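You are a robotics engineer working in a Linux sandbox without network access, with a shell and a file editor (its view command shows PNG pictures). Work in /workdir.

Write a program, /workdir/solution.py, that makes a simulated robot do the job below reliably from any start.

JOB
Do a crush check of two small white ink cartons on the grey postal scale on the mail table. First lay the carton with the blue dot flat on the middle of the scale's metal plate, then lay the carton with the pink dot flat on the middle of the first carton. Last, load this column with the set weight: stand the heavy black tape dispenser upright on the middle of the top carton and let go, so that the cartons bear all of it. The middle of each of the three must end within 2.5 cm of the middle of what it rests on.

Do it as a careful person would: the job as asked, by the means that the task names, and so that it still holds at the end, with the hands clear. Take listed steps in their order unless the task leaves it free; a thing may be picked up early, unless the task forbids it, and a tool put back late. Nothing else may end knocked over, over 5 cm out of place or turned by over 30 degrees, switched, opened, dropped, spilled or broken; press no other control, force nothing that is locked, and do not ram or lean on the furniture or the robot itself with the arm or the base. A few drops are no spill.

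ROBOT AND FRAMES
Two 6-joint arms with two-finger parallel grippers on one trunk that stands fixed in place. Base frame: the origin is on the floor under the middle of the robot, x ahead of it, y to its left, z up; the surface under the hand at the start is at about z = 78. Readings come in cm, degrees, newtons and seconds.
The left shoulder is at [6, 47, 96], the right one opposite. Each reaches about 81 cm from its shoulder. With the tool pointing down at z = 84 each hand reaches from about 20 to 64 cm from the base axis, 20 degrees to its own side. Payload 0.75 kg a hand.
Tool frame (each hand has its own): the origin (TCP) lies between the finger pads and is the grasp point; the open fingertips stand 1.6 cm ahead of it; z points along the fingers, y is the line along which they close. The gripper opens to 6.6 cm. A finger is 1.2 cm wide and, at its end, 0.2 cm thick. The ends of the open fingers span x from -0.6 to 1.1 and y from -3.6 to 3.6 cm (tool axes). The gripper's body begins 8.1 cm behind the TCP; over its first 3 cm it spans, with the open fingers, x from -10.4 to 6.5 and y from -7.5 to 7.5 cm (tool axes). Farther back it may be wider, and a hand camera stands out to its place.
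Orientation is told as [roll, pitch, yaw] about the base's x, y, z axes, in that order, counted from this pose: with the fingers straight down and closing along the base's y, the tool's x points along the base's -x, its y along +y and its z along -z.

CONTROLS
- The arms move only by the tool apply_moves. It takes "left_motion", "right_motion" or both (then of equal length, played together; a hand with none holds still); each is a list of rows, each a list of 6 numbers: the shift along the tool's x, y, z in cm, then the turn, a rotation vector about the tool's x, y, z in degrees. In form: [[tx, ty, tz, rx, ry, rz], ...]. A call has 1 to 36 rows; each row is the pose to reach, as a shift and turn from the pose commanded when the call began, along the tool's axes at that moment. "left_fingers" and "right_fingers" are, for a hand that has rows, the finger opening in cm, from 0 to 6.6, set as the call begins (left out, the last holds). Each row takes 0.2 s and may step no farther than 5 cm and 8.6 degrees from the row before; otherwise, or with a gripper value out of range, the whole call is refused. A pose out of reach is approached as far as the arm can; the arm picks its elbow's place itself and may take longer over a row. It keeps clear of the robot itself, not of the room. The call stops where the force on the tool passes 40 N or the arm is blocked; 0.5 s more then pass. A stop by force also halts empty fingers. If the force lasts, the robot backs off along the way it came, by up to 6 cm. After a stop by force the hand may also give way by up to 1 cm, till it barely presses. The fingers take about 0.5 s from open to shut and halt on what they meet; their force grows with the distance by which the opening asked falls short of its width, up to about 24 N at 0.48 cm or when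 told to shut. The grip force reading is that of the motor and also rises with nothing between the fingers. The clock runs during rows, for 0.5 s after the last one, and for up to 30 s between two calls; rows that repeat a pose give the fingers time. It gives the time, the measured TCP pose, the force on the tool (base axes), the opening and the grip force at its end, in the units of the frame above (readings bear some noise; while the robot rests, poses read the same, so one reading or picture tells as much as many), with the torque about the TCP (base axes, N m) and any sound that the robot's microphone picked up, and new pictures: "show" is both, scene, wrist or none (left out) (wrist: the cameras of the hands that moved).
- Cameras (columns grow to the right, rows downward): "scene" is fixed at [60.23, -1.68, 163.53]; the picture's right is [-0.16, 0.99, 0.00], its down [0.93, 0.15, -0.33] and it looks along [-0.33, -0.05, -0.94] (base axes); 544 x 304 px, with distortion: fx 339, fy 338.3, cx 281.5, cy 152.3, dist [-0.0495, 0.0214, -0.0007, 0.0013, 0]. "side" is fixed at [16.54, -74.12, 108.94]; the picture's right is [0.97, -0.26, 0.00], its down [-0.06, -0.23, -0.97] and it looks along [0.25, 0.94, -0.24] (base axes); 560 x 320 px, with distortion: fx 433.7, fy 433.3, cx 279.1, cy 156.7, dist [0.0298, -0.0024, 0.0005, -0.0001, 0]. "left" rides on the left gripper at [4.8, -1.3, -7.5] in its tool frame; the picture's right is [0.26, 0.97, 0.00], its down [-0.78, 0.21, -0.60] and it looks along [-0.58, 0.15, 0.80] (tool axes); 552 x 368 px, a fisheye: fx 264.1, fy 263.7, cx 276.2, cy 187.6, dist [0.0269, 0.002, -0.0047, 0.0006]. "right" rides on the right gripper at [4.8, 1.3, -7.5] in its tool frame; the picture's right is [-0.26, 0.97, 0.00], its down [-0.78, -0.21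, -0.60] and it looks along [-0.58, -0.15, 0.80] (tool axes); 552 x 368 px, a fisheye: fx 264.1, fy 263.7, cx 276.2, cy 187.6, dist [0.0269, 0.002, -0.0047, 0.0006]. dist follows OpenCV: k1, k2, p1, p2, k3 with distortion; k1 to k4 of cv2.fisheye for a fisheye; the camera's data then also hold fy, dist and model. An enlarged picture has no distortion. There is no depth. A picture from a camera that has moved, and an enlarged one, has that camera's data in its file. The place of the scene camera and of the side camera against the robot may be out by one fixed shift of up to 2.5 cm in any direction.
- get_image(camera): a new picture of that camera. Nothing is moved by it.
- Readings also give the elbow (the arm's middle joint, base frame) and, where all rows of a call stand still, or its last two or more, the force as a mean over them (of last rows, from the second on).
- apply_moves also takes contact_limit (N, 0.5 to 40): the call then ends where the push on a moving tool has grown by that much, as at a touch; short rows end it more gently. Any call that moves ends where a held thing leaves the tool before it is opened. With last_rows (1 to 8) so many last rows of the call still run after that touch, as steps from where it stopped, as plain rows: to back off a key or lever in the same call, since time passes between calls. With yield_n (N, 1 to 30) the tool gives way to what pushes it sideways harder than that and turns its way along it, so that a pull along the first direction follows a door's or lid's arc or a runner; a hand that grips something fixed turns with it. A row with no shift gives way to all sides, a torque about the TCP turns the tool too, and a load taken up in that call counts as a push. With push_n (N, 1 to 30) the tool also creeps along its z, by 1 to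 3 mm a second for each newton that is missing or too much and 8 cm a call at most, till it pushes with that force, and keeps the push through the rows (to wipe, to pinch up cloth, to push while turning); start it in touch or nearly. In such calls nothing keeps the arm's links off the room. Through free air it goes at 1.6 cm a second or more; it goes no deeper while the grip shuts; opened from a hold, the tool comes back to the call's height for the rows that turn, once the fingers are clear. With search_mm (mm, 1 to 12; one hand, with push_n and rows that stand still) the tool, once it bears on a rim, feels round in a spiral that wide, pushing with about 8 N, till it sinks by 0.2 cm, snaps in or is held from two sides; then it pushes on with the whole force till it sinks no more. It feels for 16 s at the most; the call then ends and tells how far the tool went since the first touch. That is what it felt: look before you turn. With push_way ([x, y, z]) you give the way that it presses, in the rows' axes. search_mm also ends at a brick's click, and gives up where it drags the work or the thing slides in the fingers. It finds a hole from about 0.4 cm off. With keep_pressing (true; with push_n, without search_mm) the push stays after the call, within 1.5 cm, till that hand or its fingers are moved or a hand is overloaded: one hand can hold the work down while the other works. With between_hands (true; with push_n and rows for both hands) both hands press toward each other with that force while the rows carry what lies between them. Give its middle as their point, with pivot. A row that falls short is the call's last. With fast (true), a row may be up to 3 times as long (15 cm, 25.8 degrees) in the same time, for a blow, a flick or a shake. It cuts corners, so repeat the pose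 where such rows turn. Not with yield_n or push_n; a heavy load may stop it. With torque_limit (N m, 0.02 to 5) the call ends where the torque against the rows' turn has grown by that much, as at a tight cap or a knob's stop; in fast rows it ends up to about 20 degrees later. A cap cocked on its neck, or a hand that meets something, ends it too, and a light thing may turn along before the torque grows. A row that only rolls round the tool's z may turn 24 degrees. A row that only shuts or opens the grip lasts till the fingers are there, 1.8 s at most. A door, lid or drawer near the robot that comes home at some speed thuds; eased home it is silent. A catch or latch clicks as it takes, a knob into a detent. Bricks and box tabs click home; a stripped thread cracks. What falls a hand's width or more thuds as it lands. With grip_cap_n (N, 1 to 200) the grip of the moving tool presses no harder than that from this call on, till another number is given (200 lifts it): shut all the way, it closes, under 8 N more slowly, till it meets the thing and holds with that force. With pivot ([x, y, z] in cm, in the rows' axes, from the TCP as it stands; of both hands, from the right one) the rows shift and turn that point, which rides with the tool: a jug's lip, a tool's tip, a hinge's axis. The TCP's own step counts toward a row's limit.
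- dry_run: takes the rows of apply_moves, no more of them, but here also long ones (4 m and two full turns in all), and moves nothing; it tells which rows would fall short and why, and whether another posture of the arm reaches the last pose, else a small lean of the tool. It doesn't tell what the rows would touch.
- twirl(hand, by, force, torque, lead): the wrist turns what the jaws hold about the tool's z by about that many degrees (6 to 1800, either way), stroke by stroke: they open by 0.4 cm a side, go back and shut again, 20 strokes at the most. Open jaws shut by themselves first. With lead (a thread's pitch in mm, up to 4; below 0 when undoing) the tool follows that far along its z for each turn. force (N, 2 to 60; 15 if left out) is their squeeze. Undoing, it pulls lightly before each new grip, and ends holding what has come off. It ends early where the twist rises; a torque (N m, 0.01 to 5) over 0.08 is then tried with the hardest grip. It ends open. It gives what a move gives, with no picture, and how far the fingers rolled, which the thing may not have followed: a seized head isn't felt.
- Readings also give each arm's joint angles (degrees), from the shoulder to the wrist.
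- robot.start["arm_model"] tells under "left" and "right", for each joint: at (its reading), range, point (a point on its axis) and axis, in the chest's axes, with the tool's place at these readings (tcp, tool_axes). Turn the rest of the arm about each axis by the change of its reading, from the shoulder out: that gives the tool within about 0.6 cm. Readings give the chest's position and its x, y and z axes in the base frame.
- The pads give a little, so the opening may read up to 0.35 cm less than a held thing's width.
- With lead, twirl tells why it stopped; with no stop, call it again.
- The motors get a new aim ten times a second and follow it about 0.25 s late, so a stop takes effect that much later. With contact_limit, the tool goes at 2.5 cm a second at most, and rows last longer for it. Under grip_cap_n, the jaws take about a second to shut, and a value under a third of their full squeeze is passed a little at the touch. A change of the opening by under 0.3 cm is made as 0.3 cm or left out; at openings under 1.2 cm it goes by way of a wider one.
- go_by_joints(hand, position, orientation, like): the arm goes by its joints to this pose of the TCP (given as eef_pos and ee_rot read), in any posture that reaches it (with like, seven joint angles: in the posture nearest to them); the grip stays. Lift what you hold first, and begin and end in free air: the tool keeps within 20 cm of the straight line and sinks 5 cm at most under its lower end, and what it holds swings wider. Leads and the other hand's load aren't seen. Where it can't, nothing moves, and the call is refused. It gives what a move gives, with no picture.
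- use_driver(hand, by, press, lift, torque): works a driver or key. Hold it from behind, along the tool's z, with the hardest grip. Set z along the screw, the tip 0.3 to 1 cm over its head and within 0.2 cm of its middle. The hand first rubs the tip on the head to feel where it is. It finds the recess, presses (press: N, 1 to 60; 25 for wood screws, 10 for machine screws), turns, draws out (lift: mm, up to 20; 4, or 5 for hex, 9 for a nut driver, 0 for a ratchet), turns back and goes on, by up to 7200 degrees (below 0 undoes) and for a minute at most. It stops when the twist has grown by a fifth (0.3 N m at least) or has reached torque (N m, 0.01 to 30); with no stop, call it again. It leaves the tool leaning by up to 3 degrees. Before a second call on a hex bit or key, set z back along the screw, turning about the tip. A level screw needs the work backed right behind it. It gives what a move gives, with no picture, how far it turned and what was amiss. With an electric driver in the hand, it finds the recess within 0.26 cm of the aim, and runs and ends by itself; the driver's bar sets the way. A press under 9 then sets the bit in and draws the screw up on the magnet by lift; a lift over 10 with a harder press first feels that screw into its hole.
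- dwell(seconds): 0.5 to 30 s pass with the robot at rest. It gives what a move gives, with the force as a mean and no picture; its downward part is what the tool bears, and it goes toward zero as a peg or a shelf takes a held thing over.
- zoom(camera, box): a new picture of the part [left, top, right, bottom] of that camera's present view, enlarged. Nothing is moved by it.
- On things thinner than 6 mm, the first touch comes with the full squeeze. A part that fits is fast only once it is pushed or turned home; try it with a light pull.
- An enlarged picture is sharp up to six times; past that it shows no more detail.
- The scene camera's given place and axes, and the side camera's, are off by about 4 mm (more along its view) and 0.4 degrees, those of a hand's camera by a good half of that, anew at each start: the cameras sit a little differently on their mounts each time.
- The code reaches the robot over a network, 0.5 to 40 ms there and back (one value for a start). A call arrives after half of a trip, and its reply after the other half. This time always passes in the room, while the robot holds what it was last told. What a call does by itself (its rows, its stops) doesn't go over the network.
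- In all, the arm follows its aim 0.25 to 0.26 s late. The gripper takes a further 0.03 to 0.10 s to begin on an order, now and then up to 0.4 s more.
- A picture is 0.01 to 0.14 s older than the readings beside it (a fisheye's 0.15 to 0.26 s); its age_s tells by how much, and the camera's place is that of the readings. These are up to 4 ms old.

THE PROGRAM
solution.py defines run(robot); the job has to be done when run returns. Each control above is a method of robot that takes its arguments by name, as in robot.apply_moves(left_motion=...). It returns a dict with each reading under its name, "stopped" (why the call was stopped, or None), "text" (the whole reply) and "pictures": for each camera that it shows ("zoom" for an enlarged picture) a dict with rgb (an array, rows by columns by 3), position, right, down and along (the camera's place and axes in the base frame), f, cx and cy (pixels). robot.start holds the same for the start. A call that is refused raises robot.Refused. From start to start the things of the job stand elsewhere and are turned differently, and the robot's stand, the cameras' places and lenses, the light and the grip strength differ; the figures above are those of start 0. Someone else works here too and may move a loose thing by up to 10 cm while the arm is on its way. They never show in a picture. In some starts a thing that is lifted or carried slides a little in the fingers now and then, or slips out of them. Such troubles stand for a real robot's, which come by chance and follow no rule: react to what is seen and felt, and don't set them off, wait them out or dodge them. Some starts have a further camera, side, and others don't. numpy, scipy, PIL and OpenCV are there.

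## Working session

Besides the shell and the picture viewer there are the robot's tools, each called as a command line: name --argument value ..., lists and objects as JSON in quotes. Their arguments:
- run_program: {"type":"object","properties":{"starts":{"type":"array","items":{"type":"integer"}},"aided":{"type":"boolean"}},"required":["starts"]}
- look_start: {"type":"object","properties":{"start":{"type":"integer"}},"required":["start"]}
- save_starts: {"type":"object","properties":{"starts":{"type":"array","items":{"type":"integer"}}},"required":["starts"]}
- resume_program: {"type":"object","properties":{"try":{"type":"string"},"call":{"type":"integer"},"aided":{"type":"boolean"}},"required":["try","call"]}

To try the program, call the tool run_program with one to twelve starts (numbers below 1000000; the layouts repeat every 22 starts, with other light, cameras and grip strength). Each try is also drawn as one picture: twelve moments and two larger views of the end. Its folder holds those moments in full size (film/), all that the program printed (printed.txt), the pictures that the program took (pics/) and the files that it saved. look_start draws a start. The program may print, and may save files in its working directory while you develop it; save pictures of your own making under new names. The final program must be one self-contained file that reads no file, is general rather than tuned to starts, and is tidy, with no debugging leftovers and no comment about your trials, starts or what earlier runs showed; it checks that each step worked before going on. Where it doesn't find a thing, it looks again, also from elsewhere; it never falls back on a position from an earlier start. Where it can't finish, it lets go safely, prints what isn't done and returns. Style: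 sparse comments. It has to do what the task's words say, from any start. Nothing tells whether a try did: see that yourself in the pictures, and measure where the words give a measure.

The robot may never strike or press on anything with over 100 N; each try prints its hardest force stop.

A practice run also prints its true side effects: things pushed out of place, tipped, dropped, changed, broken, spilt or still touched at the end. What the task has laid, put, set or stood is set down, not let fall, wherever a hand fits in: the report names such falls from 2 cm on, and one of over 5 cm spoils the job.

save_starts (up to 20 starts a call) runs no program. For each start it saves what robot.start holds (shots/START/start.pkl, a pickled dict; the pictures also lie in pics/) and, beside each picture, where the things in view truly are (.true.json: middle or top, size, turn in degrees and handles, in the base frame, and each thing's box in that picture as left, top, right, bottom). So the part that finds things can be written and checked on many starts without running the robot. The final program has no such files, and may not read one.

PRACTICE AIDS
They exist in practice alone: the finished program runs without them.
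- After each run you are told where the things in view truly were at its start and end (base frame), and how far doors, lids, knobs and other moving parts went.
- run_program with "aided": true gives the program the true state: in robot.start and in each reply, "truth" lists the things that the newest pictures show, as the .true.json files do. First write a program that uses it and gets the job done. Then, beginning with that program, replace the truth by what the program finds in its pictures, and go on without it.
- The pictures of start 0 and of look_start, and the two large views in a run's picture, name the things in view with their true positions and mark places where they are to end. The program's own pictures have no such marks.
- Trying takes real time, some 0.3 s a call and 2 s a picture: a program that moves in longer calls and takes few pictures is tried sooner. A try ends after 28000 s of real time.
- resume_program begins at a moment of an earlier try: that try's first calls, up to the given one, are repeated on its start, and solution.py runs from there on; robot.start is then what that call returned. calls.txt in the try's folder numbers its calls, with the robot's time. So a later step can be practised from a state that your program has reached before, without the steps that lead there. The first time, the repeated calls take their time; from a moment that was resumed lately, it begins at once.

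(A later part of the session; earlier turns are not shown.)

run_program --starts '[200,201,202,203,204,205,206,207,208,209,210]'

```text
start 200: the program ran to its end; ended at 353 s after 189 calls; force stops 0; side effects: none; picture: runs/043_start200/film.png
truly, at the start (base frame, cm): cyan ink box middle [33.7, -7.9, 79.2], turned 90.0 degrees; postal scale pan top [51.0, 17.0, 82.4], turned -90.0 degrees; magenta ink box middle [56.2, 2.2, 79.2], turned 90.0 degrees; tape dispenser middle [39.2, -20.2, 81.6], turned -180.0 degrees; postal scale tare button middle [38.8, 22.2, 81.3], slid to -0.0 (shut 0.0, open 0.2); postal scale unit switch middle [38.8, 10.0, 81.5], turned to -7.0 degrees (shut -7.0, open 7.0); postal scale power button middle [38.8, 24.8, 81.3], slid to -0.0 (shut 0.0, open 0.2); scale pan middle [51.0, 17.0, 82.1], slid to 0.05 (shut -0.1, open 0.7); postal scale middle [48.0, 17.0, 79.5], turned -90.0 degrees; disc duplicator copy button middle [64.7, -14.0, 95.5], slid to -0.0 (shut 0.0, open 0.2); disc duplicator check button middle [64.7, -17.3, 95.5], slid to -0.0 (shut 0.0, open 0.2); blunt pencil middle [52.0, -30.2, 78.4], turned -93.0 degrees; blunt pencil middle [55.0, -30.2, 78.4], turned -84.0 degrees; label printer print button middle [71.6, 18.0, 86.8], slid to -0.0 (shut 0.0, open 0.2); disc duplicator power switch middle [69.0, -17.0, 98.5], turned to -7.0 degrees (shut -7.0, open 7.0); label printer power switch middle [71.6, 25.8, 87.0], turned to -7.0 degrees (shut -7.0, open 7.0)
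truly, at the end (base frame, cm): cyan ink box middle [51.2, 16.9, 83.4], turned 59.0 degrees; postal scale pan top [51.0, 17.0, 82.2], turned -90.0 degrees; magenta ink box middle [51.2, 16.9, 85.8], turned 59.0 degrees; tape dispenser middle [51.1, 16.7, 90.5], turned 146.0 degrees; coaster with transfer middle [40.0, -56.0, 78.2], turned -85.0 degrees; postal scale power button middle [38.8, 24.8, 81.3], slid to -0.0 (shut 0.0, open 0.2); postal scale tare button middle [38.8, 22.2, 81.3], slid to -0.0 (shut 0.0, open 0.2); coaster with transfer middle [40.0, -67.0, 78.2], turned -80.0 degrees; coaster heat press power switch middle [55.5, -49.0, 80.1], turned to -7.0 degrees (shut -7.0, open 7.0); blunt pencil middle [52.0, -30.2, 78.4], turned -93.0 degrees; blunt pencil middle [55.0, -30.2, 78.4], turned -84.0 degrees; postal scale middle [48.0, 17.0, 79.5], turned -90.0 degrees; postal scale unit switch middle [38.8, 10.0, 81.5], turned to -7.0 degrees (shut -7.0, open 7.0); scale pan middle [51.0, 17.0, 81.9], slid to 0.23 (shut -0.1, open 0.7)
truly, parts that move: postal scale tare button slides from 0 (shut) to 2 (open) mm: -0 at the start, -0 to -0 on the way, -0 at the end; postal scale unit switch turns from -7 (shut) to 7 (open) degrees: -7 at the start, -7 to -7 on the way, -7 at the end; postal scale power button slides from 0 (shut) to 2 (open) mm: -0 at the start, -0 to -0 on the way, -0 at the end; scale pan slides from -1 (shut) to 7 (open) mm: 0.5 at the start, 0.5 to 3.4 on the way, 2.3 at the end; disc duplicator copy button slides from 0 (shut) to 2 (open) mm: -0 at the start, -0 to -0 on the way, -0 at the end; disc duplicator check button slides from 0 (shut) to 2 (open) mm: -0 at the start, -0 to -0 on the way, -0 at the end; label printer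 print button slides from 0 (shut) to 2 (open) mm: -0 at the start, -0 to -0 on the way, -0 at the end; disc duplicator power switch turns from -7 (shut) to 7 (open) degrees: -7 at the start, -7 to -7 on the way, -7 at the end
relay: blue carton, right hand
stack: blue carton, left hand
pull: pink carton, right hand
relay: pink carton, right hand
stack: pink carton, left hand
relay: tape dispenser, right hand
stack: tape dispenser, left hand
done

start 201: the program ran to its end; ended at 304 s after 174 calls; force stops 0; side effects: none; picture: runs/043_start201/film.png
truly, at the start (base frame, cm): cyan ink box middle [37.6, -2.0, 79.2], turned 90.0 degrees; postal scale pan top [56.0, 17.0, 82.4], turned -90.0 degrees; magenta ink box middle [54.4, 2.1, 79.2], turned 90.0 degrees; tape dispenser middle [50.8, -12.9, 81.6], turned -180.0 degrees; postal scale tare button middle [43.8, 22.2, 81.3], slid to -0.0 (shut 0.0, open 0.2); postal scale power button middle [43.8, 24.8, 81.3], slid to -0.0 (shut 0.0, open 0.2); postal scale unit switch middle [43.8, 10.0, 81.5], turned to -7.0 degrees (shut -7.0, open 7.0); postal scale middle [53.0, 17.0, 79.5], turned -90.0 degrees; scale pan middle [56.0, 17.0, 82.1], slid to 0.05 (shut -0.1, open 0.7); label printer print button middle [76.6, 18.0, 86.8], slid to -0.0 (shut 0.0, open 0.2); label printer power switch middle [76.6, 25.8, 87.0], turned to -7.0 degrees (shut -7.0, open 7.0); scale lead middle [75.4, 29.4, 82.7]; disc duplicator copy button middle [69.7, -14.0, 95.5], slid to -0.0 (shut 0.0, open 0.2); mail table far left drawer middle [53.3, -2.3, 65.6], slid to 0.0 (shut 0.0, open 35.2); disc duplicator check button middle [69.7, -17.3, 95.5], slid to -0.0 (shut 0.0, open 0.2)
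truly, at the end (base frame, cm): cyan ink box middle [56.5, 17.1, 83.4], turned 61.0 degrees; postal scale pan top [56.0, 17.0, 82.2], turned -90.0 degrees; magenta ink box middle [56.5, 17.1, 85.8], turned 62.0 degrees; tape dispenser middle [56.7, 17.5, 90.6], turned 154.0 degrees; coaster with transfer middle [45.0, -56.0, 78.2], turned -85.0 degrees; postal scale power button middle [43.8, 24.8, 81.3], slid to -0.0 (shut 0.0, open 0.2); postal scale tare button middle [43.8, 22.2, 81.3], slid to -0.0 (shut 0.0, open 0.2); coaster with transfer middle [45.0, -67.0, 78.2], turned -80.0 degrees; coaster heat press power switch middle [60.5, -49.0, 80.1], turned to -7.0 degrees (shut -7.0, open 7.0); blunt pencil middle [57.0, -30.2, 78.4], turned -93.0 degrees
truly, parts that move: postal scale tare button slides from 0 (shut) to 2 (open) mm: -0 at the start, -0 to -0 on the way, -0 at the end; postal scale power button slides from 0 (shut) to 2 (open) mm: -0 at the start, -0 to -0 on the way, -0 at the end; postal scale unit switch turns from -7 (shut) to 7 (open) degrees: -7 at the start, -7 to -7 on the way, -7 at the end; scale pan slides from -1 (shut) to 7 (open) mm: 0.5 at the start, 0.5 to 2.7 on the way, 2.3 at the end; label printer print button slides from 0 (shut) to 2 (open) mm: -0 at the start, -0 to -0 on the way, -0 at the end; label printer power switch turns from -7 (shut) to 7 (open) degrees: -7 at the start, -7 to -7 on the way, -7 at the end; disc duplicator copy button slides from 0 (shut) to 2 (open) mm: -0 at the start, -0 to -0 on the way, -0 at the end; mail table far left drawer slides from 0 (shut) to 352 (open) mm: 0 at the start, 0 to 0 on the way, 0 at the end
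stack: blue carton, left hand
pull: pink carton, left hand
relay: pink carton, right hand
stack: pink carton, left hand
relay: tape dispenser, right hand
stack: tape dispenser, left hand
done

start 202: the program ran to its end; ended at 255 s after 140 calls; force stops 0; side effects: none; picture: runs/043_start202/film.png
truly, at the start (base frame, cm): cyan ink box middle [33.5, 0.7, 79.2], turned 90.0 degrees; postal scale pan top [51.0, 22.0, 82.4], turned -90.0 degrees; magenta ink box middle [51.6, 0.6, 79.2], turned 90.0 degrees; tape dispenser middle [54.5, -9.1, 81.6], turned -180.0 degrees; postal scale unit switch middle [38.8, 15.0, 81.5], turned to -7.0 degrees (shut -7.0, open 7.0); postal scale tare button middle [38.8, 27.2, 81.3], slid to -0.0 (shut 0.0, open 0.2); postal scale power button middle [38.8, 29.8, 81.3], slid to -0.0 (shut 0.0, open 0.2); scale pan middle [51.0, 22.0, 82.1], slid to 0.05 (shut -0.1, open 0.7); postal scale middle [48.0, 22.0, 79.5], turned -90.0 degrees; disc duplicator check button middle [64.7, -12.3, 95.5], slid to -0.0 (shut 0.0, open 0.2); disc duplicator copy button middle [64.7, -9.0, 95.5], slid to -0.0 (shut 0.0, open 0.2); blunt pencil middle [52.0, -25.2, 78.4], turned -93.0 degrees; blunt pencil middle [55.0, -25.2, 78.4], turned -84.0 degrees; disc duplicator power switch middle [69.0, -12.0, 98.5], turned to -7.0 degrees (shut -7.0, open 7.0); label printer print button middle [71.6, 23.0, 86.8], slid to -0.0 (shut 0.0, open 0.2); label printer power switch middle [71.6, 30.8, 87.0], turned to -7.0 degrees (shut -7.0, open 7.0)
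truly, at the end (base frame, cm): cyan ink box middle [51.0, 21.2, 83.4], turned 60.0 degrees; postal scale pan top [51.0, 22.0, 82.2], turned -90.0 degrees; magenta ink box middle [50.8, 20.9, 85.8], turned 56.0 degrees; tape dispenser middle [51.1, 21.6, 90.6], turned -28.0 degrees; postal scale power button middle [38.8, 29.8, 81.3], slid to -0.0 (shut 0.0, open 0.2); coaster with transfer middle [40.0, -51.0, 78.2], turned -85.0 degrees; postal scale tare button middle [38.8, 27.2, 81.3], slid to -0.0 (shut 0.0, open 0.2); coaster with transfer middle [40.0, -62.0, 78.2], turned -80.0 degrees; coaster heat press power switch middle [55.5, -44.0, 80.1], turned to -7.0 degrees (shut -7.0, open 7.0); postal scale unit switch middle [38.8, 15.0, 81.5], turned to -7.0 degrees (shut -7.0, open 7.0); postal scale middle [48.0, 22.0, 79.5], turned -90.0 degrees; scale pan middle [51.0, 22.0, 81.9], slid to 0.23 (shut -0.1, open 0.7); blunt pencil middle [52.0, -25.2, 78.4], turned -93.0 degrees; blunt pencil middle [55.0, -25.2, 78.4], turned -84.0 degrees
truly, parts that move: postal scale unit switch turns from -7 (shut) to 7 (open) degrees: -7 at the start, -7 to -7 on the way, -7 at the end; postal scale tare button slides from 0 (shut) to 2 (open) mm: -0 at the start, -0 to -0 on the way, -0 at the end; postal scale power button slides from 0 (shut) to 2 (open) mm: -0 at the start, -0 to -0 on the way, -0 at the end; scale pan slides from -1 (shut) to 7 (open) mm: 0.5 at the start, 0.5 to 3.4 on the way, 2.3 at the end; disc duplicator check button slides from 0 (shut) to 2 (open) mm: -0 at the start, -0 to -0 on the way, -0 at the end; disc duplicator copy button slides from 0 (shut) to 2 (open) mm: -0 at the start, -0 to -0 on the way, -0 at the end; disc duplicator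 power switch turns from -7 (shut) to 7 (open) degrees: -7 at the start, -7 to -7 on the way, -7 at the end; label printer print button slides from 0 (shut) to 2 (open) mm: -0 at the start, -0 to -0 on the way, -0 at the end
stack: blue carton, left hand
stack: pink carton, left hand
the pink carton has shifted
pull: pink carton, left hand
stack: pink carton, left hand
relay: tape dispenser, right hand
stack: tape dispenser, left hand
done

start 203: the program ran to its end; ended at 272 s after 146 calls; force stops 0; side effects: none; picture: runs/043_start203/film.png
truly, at the start (base frame, cm): cyan ink box middle [36.8, -3.2, 79.2], turned 90.0 degrees; postal scale pan top [51.0, 12.0, 82.4], turned -90.0 degrees; magenta ink box middle [55.4, -4.9, 79.2], turned 90.0 degrees; tape dispenser middle [43.2, -19.1, 81.6], turned -180.0 degrees; postal scale unit switch middle [38.8, 5.0, 81.5], turned to -7.0 degrees (shut -7.0, open 7.0); postal scale tare button middle [38.8, 17.2, 81.3], slid to -0.0 (shut 0.0, open 0.2); postal scale power button middle [38.8, 19.8, 81.3], slid to -0.0 (shut 0.0, open 0.2); scale pan middle [51.0, 12.0, 82.1], slid to 0.05 (shut -0.1, open 0.7); postal scale middle [48.0, 12.0, 79.5], turned -90.0 degrees; disc duplicator copy button middle [64.7, -19.0, 95.5], slid to -0.0 (shut 0.0, open 0.2); disc duplicator check button middle [64.7, -22.3, 95.5], slid to -0.0 (shut 0.0, open 0.2); disc duplicator power switch middle [69.0, -22.0, 98.5], turned to -7.0 degrees (shut -7.0, open 7.0); blunt pencil middle [52.0, -35.2, 78.4], turned -93.0 degrees; blunt pencil middle [55.0, -35.2, 78.4], turned -84.0 degrees; duplicator master tray middle [70.7, -16.0, 87.3], slid to 0.0 (shut 0.0, open 14.5); label printer print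 button middle [71.6, 13.0, 86.8], slid to -0.0 (shut 0.0, open 0.2)
truly, at the end (base frame, cm): cyan ink box middle [51.3, 12.0, 83.4], turned 54.0 degrees; postal scale pan top [51.0, 12.0, 82.2], turned -90.0 degrees; magenta ink box middle [51.5, 12.0, 85.8], turned 54.0 degrees; tape dispenser middle [51.6, 12.2, 90.6], turned 145.0 degrees; coaster with transfer middle [40.0, -61.0, 78.2], turned -85.0 degrees; postal scale power button middle [38.8, 19.8, 81.3], slid to -0.0 (shut 0.0, open 0.2); postal scale tare button middle [38.8, 17.2, 81.3], slid to -0.0 (shut 0.0, open 0.2); blunt pencil middle [52.0, -35.2, 78.4], turned -93.0 degrees; coaster heat press power switch middle [55.5, -54.0, 80.1], turned to -7.0 degrees (shut -7.0, open 7.0); coaster with transfer middle [40.0, -72.0, 78.2], turned -80.0 degrees; blunt pencil middle [55.0, -35.2, 78.4], turned -84.0 degrees
truly, parts that move: postal scale unit switch turns from -7 (shut) to 7 (open) degrees: -7 at the start, -7 to -7 on the way, -7 at the end; postal scale tare button slides from 0 (shut) to 2 (open) mm: -0 at the start, -0 to -0 on the way, -0 at the end; postal scale power button slides from 0 (shut) to 2 (open) mm: -0 at the start, -0 to -0 on the way, -0 at the end; scale pan slides from -1 (shut) to 7 (open) mm: 0.5 at the start, 0.5 to 2.9 on the way, 2.3 at the end; disc duplicator copy button slides from 0 (shut) to 2 (open) mm: -0 at the start, -0 to -0 on the way, -0 at the end; disc duplicator check button slides from 0 (shut) to 2 (open) mm: -0 at the start, -0 to -0 on the way, -0 at the end; disc duplicator power switch turns from -7 (shut) to 7 (open) degrees: -7 at the start, -7 to -7 on the way, -7 at the end; duplicator master tray slides from 0 (shut) to 145 (open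) mm: 0 at the start, 0 to 0 on the way, 0 at the end
stack: blue carton, left hand
relay: pink carton, right hand
stack: pink carton, left hand
relay: tape dispenser, right hand
stack: tape dispenser, left hand
done

start 204: the program ran to its end; ended at 279 s after 149 calls; force stops 0; side effects: none; picture: runs/043_start204/film.png
truly, at the start (base frame, cm): cyan ink box middle [38.0, -10.5, 79.2], turned 90.0 degrees; postal scale pan top [51.0, 12.0, 82.4], turned -90.0 degrees; magenta ink box middle [43.0, -3.2, 79.2], turned 90.0 degrees; tape dispenser middle [36.4, -21.7, 81.6], turned -180.0 degrees; postal scale unit switch middle [38.8, 5.0, 81.5], turned to -7.0 degrees (shut -7.0, open 7.0); disc duplicator copy button middle [64.7, -19.0, 95.5], slid to -0.0 (shut 0.0, open 0.2); disc duplicator check button middle [64.7, -22.3, 95.5], slid to -0.0 (shut 0.0, open 0.2); postal scale tare button middle [38.8, 17.2, 81.3], slid to -0.0 (shut 0.0, open 0.2); postal scale power button middle [38.8, 19.8, 81.3], slid to -0.0 (shut 0.0, open 0.2); disc duplicator power switch middle [69.0, -22.0, 98.5], turned to -7.0 degrees (shut -7.0, open 7.0); blunt pencil middle [52.0, -35.2, 78.4], turned -93.0 degrees; blunt pencil middle [55.0, -35.2, 78.4], turned -84.0 degrees; scale pan middle [51.0, 12.0, 82.1], slid to 0.05 (shut -0.1, open 0.7); postal scale middle [48.0, 12.0, 79.5], turned -90.0 degrees; duplicator master tray middle [70.7, -16.0, 87.3], slid to 0.0 (shut 0.0, open 14.5); duplicator copy tray middle [70.7, -16.0, 80.5], slid to 0.0 (shut 0.0, open 14.5)
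truly, at the end (base frame, cm): cyan ink box middle [51.8, 12.2, 83.4], turned 53.0 degrees; postal scale pan top [51.0, 12.0, 82.2], turned -90.0 degrees; magenta ink box middle [51.9, 12.4, 85.8], turned 54.0 degrees; tape dispenser middle [52.0, 12.4, 90.6], turned 142.0 degrees; coaster with transfer middle [40.0, -61.0, 78.2], turned -85.0 degrees; postal scale power button middle [38.8, 19.8, 81.3], slid to -0.0 (shut 0.0, open 0.2); postal scale tare button middle [38.8, 17.2, 81.3], slid to -0.0 (shut 0.0, open 0.2); blunt pencil middle [52.0, -35.2, 78.4], turned -93.0 degrees; coaster heat press power switch middle [55.5, -54.0, 80.1], turned to -7.0 degrees (shut -7.0, open 7.0); coaster with transfer middle [40.0, -72.0, 78.2], turned -80.0 degrees; blunt pencil middle [55.0, -35.2, 78.4], turned -84.0 degrees
truly, parts that move: postal scale unit switch turns from -7 (shut) to 7 (open) degrees: -7 at the start, -7 to -7 on the way, -7 at the end; disc duplicator copy button slides from 0 (shut) to 2 (open) mm: -0 at the start, -0 to -0 on the way, -0 at the end; disc duplicator check button slides from 0 (shut) to 2 (open) mm: -0 at the start, -0 to -0 on the way, -0 at the end; postal scale tare button slides from 0 (shut) to 2 (open) mm: -0 at the start, -0 to -0 on the way, -0 at the end; postal scale power button slides from 0 (shut) to 2 (open) mm: -0 at the start, -0 to -0 on the way, -0 at the end; disc duplicator power switch turns from -7 (shut) to 7 (open) degrees: -7 at the start, -7 to -7 on the way, -7 at the end; scale pan slides from -1 (shut) to 7 (open) mm: 0.5 at the start, 0.5 to 2.3 on the way, 2.2 at the end; duplicator master tray slides from 0 (shut) to 145 (open) mm: 0 at the start, 0 to 0 on the way, 0 at the end
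relay: blue carton, right hand
the blue carton has shifted
relay: blue carton, right hand
stack: blue carton, left hand
stack: pink carton, left hand
relay: tape dispenser, right hand
stack: tape dispenser, left hand
done

start 205: the program ran to its end; ended at 242 s after 118 calls; force stops 0; side effects: none; picture: runs/043_start205/film.png
truly, at the start (base frame, cm): cyan ink box middle [34.2, -5.3, 79.2], turned 90.0 degrees; postal scale pan top [51.0, 17.0, 82.4], turned -90.0 degrees; magenta ink box middle [47.7, -1.8, 79.2], turned 90.0 degrees; tape dispenser middle [40.2, -12.6, 81.6], turned -180.0 degrees; postal scale unit switch middle [38.8, 10.0, 81.5], turned to -7.0 degrees (shut -7.0, open 7.0); postal scale tare button middle [38.8, 22.2, 81.3], slid to -0.0 (shut 0.0, open 0.2); postal scale power button middle [38.8, 24.8, 81.3], slid to -0.0 (shut 0.0, open 0.2); scale pan middle [51.0, 17.0, 82.1], slid to 0.05 (shut -0.1, open 0.7); postal scale middle [48.0, 17.0, 79.5], turned -90.0 degrees; disc duplicator copy button middle [64.7, -14.0, 95.5], slid to -0.0 (shut 0.0, open 0.2); disc duplicator check button middle [64.7, -17.3, 95.5], slid to -0.0 (shut 0.0, open 0.2); blunt pencil middle [52.0, -30.2, 78.4], turned -93.0 degrees; disc duplicator power switch middle [69.0, -17.0, 98.5], turned to -7.0 degrees (shut -7.0, open 7.0); blunt pencil middle [55.0, -30.2, 78.4], turned -84.0 degrees; mail table far left drawer middle [48.3, -2.3, 65.6], slid to 0.0 (shut 0.0, open 35.2); label printer print button middle [71.6, 18.0, 86.8], slid to -0.0 (shut 0.0, open 0.2)
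truly, at the end (base frame, cm): cyan ink box middle [51.1, 16.9, 83.4], turned 56.0 degrees; postal scale pan top [51.0, 17.0, 82.2], turned -90.0 degrees; magenta ink box middle [51.0, 17.0, 85.8], turned 55.0 degrees; tape dispenser middle [51.1, 17.2, 90.6], turned 146.0 degrees; coaster with transfer middle [40.0, -56.0, 78.2], turned -85.0 degrees; postal scale power button middle [38.8, 24.8, 81.3], slid to -0.0 (shut 0.0, open 0.2); postal scale tare button middle [38.8, 22.2, 81.3], slid to -0.0 (shut 0.0, open 0.2); coaster with transfer middle [40.0, -67.0, 78.2], turned -80.0 degrees; coaster heat press power switch middle [55.5, -49.0, 80.1], turned to -7.0 degrees (shut -7.0, open 7.0); blunt pencil middle [52.0, -30.2, 78.4], turned -93.0 degrees; blunt pencil middle [55.0, -30.2, 78.4], turned -84.0 degrees; postal scale middle [48.0, 17.0, 79.5], turned -90.0 degrees; postal scale unit switch middle [38.8, 10.0, 81.5], turned to -7.0 degrees (shut -7.0, open 7.0); scale pan middle [51.0, 17.0, 81.9], slid to 0.23 (shut -0.1, open 0.7)
truly, parts that move: postal scale unit switch turns from -7 (shut) to 7 (open) degrees: -7 at the start, -7 to -7 on the way, -7 at the end; postal scale tare button slides from 0 (shut) to 2 (open) mm: -0 at the start, -0 to -0 on the way, -0 at the end; postal scale power button slides from 0 (shut) to 2 (open) mm: -0 at the start, -0 to -0 on the way, -0 at the end; scale pan slides from -1 (shut) to 7 (open) mm: 0.5 at the start, 0.5 to 2.9 on the way, 2.3 at the end; disc duplicator copy button slides from 0 (shut) to 2 (open) mm: -0 at the start, -0 to -0 on the way, -0 at the end; disc duplicator check button slides from 0 (shut) to 2 (open) mm: -0 at the start, -0 to -0 on the way, -0 at the end; disc duplicator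 power switch turns from -7 (shut) to 7 (open) degrees: -7 at the start, -7 to -7 on the way, -7 at the end; mail table far left drawer slides from 0 (shut) to 352 (open) mm: 0 at the start, 0 to 0 on the way, 0 at the end
stack: blue carton, left hand
stack: pink carton, left hand
relay: tape dispenser, right hand
stack: tape dispenser, left hand
done

start 206: the program ran to its end; ended at 358 s after 193 calls; force stops 0; side effects: none; picture: runs/043_start206/film.png
truly, at the start (base frame, cm): cyan ink box middle [44.8, -7.6, 79.2], turned 90.0 degrees; postal scale pan top [51.0, 12.0, 82.4], turned -90.0 degrees; magenta ink box middle [55.6, -20.2, 79.2], turned 90.0 degrees; tape dispenser middle [41.9, -17.9, 81.6], turned -180.0 degrees; postal scale unit switch middle [38.8, 5.0, 81.5], turned to -7.0 degrees (shut -7.0, open 7.0); postal scale tare button middle [38.8, 17.2, 81.3], slid to -0.0 (shut 0.0, open 0.2); postal scale power button middle [38.8, 19.8, 81.3], slid to -0.0 (shut 0.0, open 0.2); postal scale middle [48.0, 12.0, 79.5], turned -90.0 degrees; scale pan middle [51.0, 12.0, 82.1], slid to 0.05 (shut -0.1, open 0.7); blunt pencil middle [52.0, -35.2, 78.4], turned -93.0 degrees; blunt pencil middle [55.0, -35.2, 78.4], turned -84.0 degrees; disc duplicator check button middle [64.7, -22.3, 95.5], slid to -0.0 (shut 0.0, open 0.2); disc duplicator copy button middle [64.7, -19.0, 95.5], slid to -0.0 (shut 0.0, open 0.2); disc duplicator power switch middle [69.0, -22.0, 98.5], turned to -7.0 degrees (shut -7.0, open 7.0); coaster heat press power switch middle [55.5, -54.0, 80.1], turned to -7.0 degrees (shut -7.0, open 7.0); mail table far left drawer middle [48.3, -7.3, 65.6], slid to 0.0 (shut 0.0, open 35.2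)
truly, at the end (base frame, cm): cyan ink box middle [52.0, 12.8, 83.4], turned 51.0 degrees; postal scale pan top [51.0, 12.0, 82.2], turned -90.0 degrees; magenta ink box middle [52.1, 12.9, 85.8], turned 51.0 degrees; tape dispenser middle [53.1, 13.6, 90.6], turned 141.0 degrees; coaster with transfer middle [40.0, -61.0, 78.2], turned -85.0 degrees; postal scale power button middle [38.8, 19.9, 81.3], slid to -0.0 (shut 0.0, open 0.2); postal scale tare button middle [38.8, 17.3, 81.3], slid to -0.0 (shut 0.0, open 0.2); blunt pencil middle [52.0, -35.2, 78.4], turned -93.0 degrees; coaster heat press power switch middle [55.5, -54.0, 80.1], turned to -7.0 degrees (shut -7.0, open 7.0); coaster with transfer middle [40.0, -72.0, 78.2], turned -80.0 degrees; blunt pencil middle [55.0, -35.2, 78.4], turned -84.0 degrees
truly, parts that move: postal scale unit switch turns from -7 (shut) to 7 (open) degrees: -7 at the start, -7 to -7 on the way, -7 at the end; postal scale tare button slides from 0 (shut) to 2 (open) mm: -0 at the start, -0 to -0 on the way, -0 at the end; postal scale power button slides from 0 (shut) to 2 (open) mm: -0 at the start, -0 to -0 on the way, -0 at the end; scale pan slides from -1 (shut) to 7 (open) mm: 0.5 at the start, 0.5 to 2.9 on the way, 2.3 at the end; disc duplicator check button slides from 0 (shut) to 2 (open) mm: -0 at the start, -0 to -0 on the way, -0 at the end; disc duplicator copy button slides from 0 (shut) to 2 (open) mm: -0 at the start, -0 to -0 on the way, -0 at the end; disc duplicator power switch turns from -7 (shut) to 7 (open) degrees: -7 at the start, -7 to -7 on the way, -7 at the end; coaster heat press power switch turns from -7 (shut) to 7 (open) degrees: -7 at the start, -7 to -7 on the way, -7 at the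 end
relay: blue carton, right hand
the blue carton has shifted
relay: blue carton, right hand
stack: blue carton, left hand
relay: pink carton, right hand
stack: pink carton, left hand
relay: tape dispenser, right hand
the tape dispenser has slid in the fingers
relay: tape dispenser, right hand
stack: tape dispenser, left hand
done

start 207: the program ran to its end; ended at 272 s after 145 calls; force stops 0; side effects: none; picture: runs/043_start207/film.png
truly, at the start (base frame, cm): cyan ink box middle [45.2, -1.1, 79.2], turned 90.0 degrees; postal scale pan top [51.0, 17.0, 82.4], turned -90.0 degrees; magenta ink box middle [56.4, -11.6, 79.2], turned 90.0 degrees; tape dispenser middle [36.4, -9.9, 81.6], turned -180.0 degrees; postal scale unit switch middle [38.8, 10.0, 81.5], turned to -7.0 degrees (shut -7.0, open 7.0); postal scale tare button middle [38.8, 22.2, 81.3], slid to -0.0 (shut 0.0, open 0.2); postal scale power button middle [38.8, 24.8, 81.3], slid to -0.0 (shut 0.0, open 0.2); scale pan middle [51.0, 17.0, 82.1], slid to 0.05 (shut -0.1, open 0.7); postal scale middle [48.0, 17.0, 79.5], turned -90.0 degrees; disc duplicator copy button middle [64.7, -14.0, 95.5], slid to -0.0 (shut 0.0, open 0.2); disc duplicator check button middle [64.7, -17.3, 95.5], slid to -0.0 (shut 0.0, open 0.2); label printer print button middle [71.6, 18.0, 86.8], slid to -0.0 (shut 0.0, open 0.2); blunt pencil middle [52.0, -30.2, 78.4], turned -93.0 degrees; label printer power switch middle [71.6, 25.8, 87.0], turned to -7.0 degrees (shut -7.0, open 7.0); mail table far left drawer middle [48.3, -2.3, 65.6], slid to 0.0 (shut 0.0, open 35.2); disc duplicator power switch middle [69.0, -17.0, 98.5], turned to -7.0 degrees (shut -7.0, open 7.0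)
truly, at the end (base frame, cm): cyan ink box middle [51.0, 16.4, 83.4], turned 57.0 degrees; postal scale pan top [51.0, 17.0, 82.2], turned -90.0 degrees; magenta ink box middle [51.2, 16.7, 85.8], turned 56.0 degrees; tape dispenser middle [51.0, 16.3, 90.6], turned 146.0 degrees; coaster with transfer middle [40.0, -56.0, 78.2], turned -85.0 degrees; postal scale power button middle [38.8, 24.8, 81.3], slid to -0.0 (shut 0.0, open 0.2); postal scale tare button middle [38.8, 22.2, 81.3], slid to -0.0 (shut 0.0, open 0.2); coaster with transfer middle [40.0, -67.0, 78.2], turned -80.0 degrees; coaster heat press power switch middle [55.5, -49.0, 80.1], turned to -7.0 degrees (shut -7.0, open 7.0); blunt pencil middle [52.0, -30.2, 78.4], turned -93.0 degrees; blunt pencil middle [55.0, -30.2, 78.4], turned -84.0 degrees; postal scale middle [48.0, 17.0, 79.5], turned -90.0 degrees; postal scale unit switch middle [38.8, 10.0, 81.5], turned to -7.0 degrees (shut -7.0, open 7.0); scale pan middle [51.0, 17.0, 81.9], slid to 0.23 (shut -0.1, open 0.7)
truly, parts that move: postal scale unit switch turns from -7 (shut) to 7 (open) degrees: -7 at the start, -7 to -7 on the way, -7 at the end; postal scale tare button slides from 0 (shut) to 2 (open) mm: -0 at the start, -0 to -0 on the way, -0 at the end; postal scale power button slides from 0 (shut) to 2 (open) mm: -0 at the start, -0 to -0 on the way, -0 at the end; scale pan slides from -1 (shut) to 7 (open) mm: 0.5 at the start, 0.5 to 2.7 on the way, 2.3 at the end; disc duplicator copy button slides from 0 (shut) to 2 (open) mm: -0 at the start, -0 to -0 on the way, -0 at the end; disc duplicator check button slides from 0 (shut) to 2 (open) mm: -0 at the start, -0 to -0 on the way, -0 at the end; label printer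 print button slides from 0 (shut) to 2 (open) mm: -0 at the start, -0 to -0 on the way, -0 at the end; label printer power switch turns from -7 (shut) to 7 (open) degrees: -7 at the start, -7 to -7 on the way, -7 at the end
stack: blue carton, left hand
relay: pink carton, right hand
stack: pink carton, left hand
relay: tape dispenser, right hand
stack: tape dispenser, left hand
done

start 208: the program ran to its end; ended at 267 s after 149 calls; force stops 0; side effects: none; picture: runs/043_start208/film.png
truly, at the start (base frame, cm): cyan ink box middle [39.5, -3.9, 79.2], turned 90.0 degrees; postal scale pan top [51.0, 17.0, 82.4], turned -90.0 degrees; magenta ink box middle [53.6, 2.3, 79.2], turned 90.0 degrees; tape dispenser middle [52.6, -12.3, 81.6], turned -180.0 degrees; postal scale tare button middle [38.8, 22.2, 81.3], slid to -0.0 (shut 0.0, open 0.2); postal scale unit switch middle [38.8, 10.0, 81.5], turned to -7.0 degrees (shut -7.0, open 7.0); postal scale power button middle [38.8, 24.8, 81.3], slid to -0.0 (shut 0.0, open 0.2); scale pan middle [51.0, 17.0, 82.1], slid to 0.05 (shut -0.1, open 0.7); postal scale middle [48.0, 17.0, 79.5], turned -90.0 degrees; disc duplicator copy button middle [64.7, -14.0, 95.5], slid to -0.0 (shut 0.0, open 0.2); disc duplicator check button middle [64.7, -17.3, 95.5], slid to -0.0 (shut 0.0, open 0.2); label printer print button middle [71.6, 18.0, 86.8], slid to -0.0 (shut 0.0, open 0.2); label printer power switch middle [71.6, 25.8, 87.0], turned to -7.0 degrees (shut -7.0, open 7.0); disc duplicator power switch middle [69.0, -17.0, 98.5], turned to -7.0 degrees (shut -7.0, open 7.0); scale lead middle [70.4, 29.5, 82.7]; blunt pencil middle [52.0, -30.2, 78.4], turned -93.0 degrees
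truly, at the end (base frame, cm): cyan ink box middle [51.4, 17.4, 83.4], turned 60.0 degrees; postal scale pan top [51.0, 17.0, 82.2], turned -90.0 degrees; magenta ink box middle [51.3, 17.4, 85.8], turned 60.0 degrees; tape dispenser middle [51.3, 17.2, 90.6], turned 152.0 degrees; coaster with transfer middle [40.0, -56.0, 78.2], turned -85.0 degrees; postal scale power button middle [38.8, 24.8, 81.3], slid to -0.0 (shut 0.0, open 0.2); postal scale tare button middle [38.8, 22.2, 81.3], slid to -0.0 (shut 0.0, open 0.2); coaster with transfer middle [40.0, -67.0, 78.2], turned -80.0 degrees; coaster heat press power switch middle [55.5, -49.0, 80.1], turned to -7.0 degrees (shut -7.0, open 7.0); blunt pencil middle [52.0, -30.2, 78.4], turned -93.0 degrees; blunt pencil middle [55.0, -30.2, 78.4], turned -84.0 degrees; postal scale unit switch middle [38.8, 10.0, 81.5], turned to -7.0 degrees (shut -7.0, open 7.0); postal scale middle [48.0, 17.0, 79.5], turned -90.0 degrees; scale pan middle [51.0, 17.0, 81.9], slid to 0.23 (shut -0.1, open 0.7)
truly, parts that move: postal scale tare button slides from 0 (shut) to 2 (open) mm: -0 at the start, -0 to -0 on the way, -0 at the end; postal scale unit switch turns from -7 (shut) to 7 (open) degrees: -7 at the start, -7 to -7 on the way, -7 at the end; postal scale power button slides from 0 (shut) to 2 (open) mm: -0 at the start, -0 to -0 on the way, -0 at the end; scale pan slides from -1 (shut) to 7 (open) mm: 0.5 at the start, 0.5 to 3 on the way, 2.3 at the end; disc duplicator copy button slides from 0 (shut) to 2 (open) mm: -0 at the start, -0 to -0 on the way, -0 at the end; disc duplicator check button slides from 0 (shut) to 2 (open) mm: -0 at the start, -0 to -0 on the way, -0 at the end; label printer print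 button slides from 0 (shut) to 2 (open) mm: -0 at the start, -0 to -0 on the way, -0 at the end; label printer power switch turns from -7 (shut) to 7 (open) degrees: -7 at the start, -7 to -7 on the way, -7 at the end
stack: blue carton, left hand
pull: pink carton, left hand
stack: pink carton, left hand
relay: tape dispenser, right hand
stack: tape dispenser, left hand
the tape dispenser has slid in the fingers
stack: tape dispenser, left hand
done

start 209: the program ran to its end; ended at 299 s after 161 calls; force stops 0; side effects: none; picture: runs/043_start209/film.png
truly, at the start (base frame, cm): cyan ink box middle [33.6, -14.5, 79.2], turned 90.0 degrees; postal scale pan top [51.0, 17.0, 82.4], turned -90.0 degrees; magenta ink box middle [50.9, 0.9, 79.2], turned 90.0 degrees; tape dispenser middle [39.3, -25.4, 81.6], turned -180.0 degrees; postal scale unit switch middle [38.8, 10.0, 81.5], turned to -7.0 degrees (shut -7.0, open 7.0); postal scale tare button middle [38.8, 22.2, 81.3], slid to -0.0 (shut 0.0, open 0.2); postal scale power button middle [38.8, 24.8, 81.3], slid to -0.0 (shut 0.0, open 0.2); scale pan middle [51.0, 17.0, 82.1], slid to 0.05 (shut -0.1, open 0.7); postal scale middle [48.0, 17.0, 79.5], turned -90.0 degrees; disc duplicator check button middle [64.7, -17.3, 95.5], slid to -0.0 (shut 0.0, open 0.2); disc duplicator copy button middle [64.7, -14.0, 95.5], slid to -0.0 (shut 0.0, open 0.2); blunt pencil middle [52.0, -30.2, 78.4], turned -93.0 degrees; blunt pencil middle [55.0, -30.2, 78.4], turned -84.0 degrees; disc duplicator power switch middle [69.0, -17.0, 98.5], turned to -7.0 degrees (shut -7.0, open 7.0); mail table far left drawer middle [48.3, -2.2, 65.6], slid to 0.0 (shut 0.0, open 35.2); label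 printer print button middle [71.6, 18.0, 86.8], slid to -0.0 (shut 0.0, open 0.2)
truly, at the end (base frame, cm): cyan ink box middle [51.4, 16.9, 83.4], turned 59.0 degrees; postal scale pan top [51.0, 17.0, 82.2], turned -90.0 degrees; magenta ink box middle [51.6, 16.8, 85.8], turned 59.0 degrees; tape dispenser middle [51.6, 16.8, 90.6], turned 149.0 degrees; coaster with transfer middle [40.0, -56.0, 78.2], turned -85.0 degrees; postal scale power button middle [38.8, 24.8, 81.3], slid to -0.0 (shut 0.0, open 0.2); postal scale tare button middle [38.8, 22.2, 81.3], slid to -0.0 (shut 0.0, open 0.2); coaster with transfer middle [40.0, -67.0, 78.2], turned -80.0 degrees; coaster heat press power switch middle [55.5, -49.0, 80.1], turned to -7.0 degrees (shut -7.0, open 7.0); blunt pencil middle [52.0, -30.2, 78.4], turned -93.0 degrees; blunt pencil middle [55.0, -30.2, 78.4], turned -84.0 degrees; postal scale middle [48.0, 17.0, 79.5], turned -90.0 degrees; postal scale unit switch middle [38.8, 10.0, 81.5], turned to -7.0 degrees (shut -7.0, open 7.0); scale pan middle [51.0, 17.0, 81.9], slid to 0.23 (shut -0.1, open 0.7)
truly, parts that move: postal scale unit switch turns from -7 (shut) to 7 (open) degrees: -7 at the start, -7 to -7 on the way, -7 at the end; postal scale tare button slides from 0 (shut) to 2 (open) mm: -0 at the start, -0 to -0 on the way, -0 at the end; postal scale power button slides from 0 (shut) to 2 (open) mm: -0 at the start, -0 to -0 on the way, -0 at the end; scale pan slides from -1 (shut) to 7 (open) mm: 0.5 at the start, 0.5 to 3.9 on the way, 2.3 at the end; disc duplicator check button slides from 0 (shut) to 2 (open) mm: -0 at the start, -0 to -0 on the way, -0 at the end; disc duplicator copy button slides from 0 (shut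) to 2 (open) mm: -0 at the start, -0 to -0 on the way, -0 at the end; disc duplicator power switch turns from -7 (shut) to 7 (open) degrees: -7 at the start, -7 to -7 on the way, -7 at the end; mail table far left drawer slides from 0 (shut) to 352 (open) mm: 0 at the start, 0 to 0 on the way, 0 at the end
relay: blue carton, right hand
the blue carton has shifted
relay: blue carton, right hand
stack: blue carton, left hand
pull: pink carton, left hand
stack: pink carton, left hand
relay: tape dispenser, right hand
stack: tape dispenser, left hand
done

start 210: the program ran to its end; ended at 280 s after 147 calls; force stops 0; side effects: none; picture: runs/043_start210/film.png
truly, at the start (base frame, cm): cyan ink box middle [32.9, -1.9, 79.2], turned 90.0 degrees; postal scale pan top [51.0, 17.0, 82.4], turned -90.0 degrees; magenta ink box middle [46.4, 1.2, 79.2], turned 90.0 degrees; tape dispenser middle [44.4, -12.9, 81.6], turned -180.0 degrees; postal scale tare button middle [38.8, 22.2, 81.3], slid to -0.0 (shut 0.0, open 0.2); postal scale unit switch middle [38.8, 10.0, 81.5], turned to -7.0 degrees (shut -7.0, open 7.0); postal scale power button middle [38.8, 24.8, 81.3], slid to -0.0 (shut 0.0, open 0.2); disc duplicator copy button middle [64.7, -14.0, 95.5], slid to -0.0 (shut 0.0, open 0.2); disc duplicator check button middle [64.7, -17.3, 95.5], slid to -0.0 (shut 0.0, open 0.2); scale pan middle [51.0, 17.0, 82.1], slid to 0.05 (shut -0.1, open 0.7); postal scale middle [48.0, 17.0, 79.5], turned -90.0 degrees; blunt pencil middle [52.0, -30.2, 78.4], turned -93.0 degrees; disc duplicator power switch middle [69.0, -17.0, 98.5], turned to -7.0 degrees (shut -7.0, open 7.0); blunt pencil middle [55.0, -30.2, 78.4], turned -84.0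 degrees; duplicator master tray middle [70.7, -11.0, 87.3], slid to 0.0 (shut 0.0, open 14.5); mail table far left drawer middle [48.3, -2.3, 65.6], slid to 0.0 (shut 0.0, open 35.2)
truly, at the end (base frame, cm): cyan ink box middle [51.3, 16.5, 83.4], turned 54.0 degrees; postal scale pan top [51.0, 17.0, 82.2], turned -90.0 degrees; magenta ink box middle [51.1, 16.5, 85.8], turned 53.0 degrees; tape dispenser middle [51.0, 16.5, 90.6], turned 143.0 degrees; coaster with transfer middle [40.0, -56.0, 78.2], turned -85.0 degrees; postal scale power button middle [38.8, 24.8, 81.3], slid to -0.0 (shut 0.0, open 0.2); postal scale tare button middle [38.8, 22.2, 81.3], slid to -0.0 (shut 0.0, open 0.2); coaster with transfer middle [40.0, -67.0, 78.2], turned -80.0 degrees; coaster heat press power switch middle [55.5, -49.0, 80.1], turned to -7.0 degrees (shut -7.0, open 7.0); blunt pencil middle [52.0, -30.2, 78.4], turned -93.0 degrees; blunt pencil middle [55.0, -30.2, 78.4], turned -84.0 degrees; postal scale middle [48.0, 17.0, 79.5], turned -90.0 degrees; postal scale unit switch middle [38.8, 10.0, 81.5], turned to -7.0 degrees (shut -7.0, open 7.0); scale pan middle [51.0, 17.0, 81.9], slid to 0.23 (shut -0.1, open 0.7)
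truly, parts that move: postal scale tare button slides from 0 (shut) to 2 (open) mm: -0 at the start, -0 to -0 on the way, -0 at the end; postal scale unit switch turns from -7 (shut) to 7 (open) degrees: -7 at the start, -7 to -7 on the way, -7 at the end; postal scale power button slides from 0 (shut) to 2 (open) mm: -0 at the start, -0 to -0 on the way, -0 at the end; disc duplicator copy button slides from 0 (shut) to 2 (open) mm: -0 at the start, -0 to -0 on the way, -0 at the end; disc duplicator check button slides from 0 (shut) to 2 (open) mm: -0 at the start, -0 to -0 on the way, -0 at the end; scale pan slides from -1 (shut) to 7 (open) mm: 0.5 at the start, 0.5 to 3.5 on the way, 2.3 at the end; disc duplicator power switch turns from -7 (shut) to 7 (open) degrees: -7 at the start, -7 to -7 on the way, -7 at the end; duplicator master tray slides from 0 (shut) to 145 (open) mm: 0 at the start, 0 to 0 on the way, 0 at the end
stack: blue carton, left hand
stack: pink carton, left hand
relay: tape dispenser, right hand
stack: tape dispenser, left hand
the tape dispenser has slid in the fingers
stack: tape dispenser, left hand
done
```

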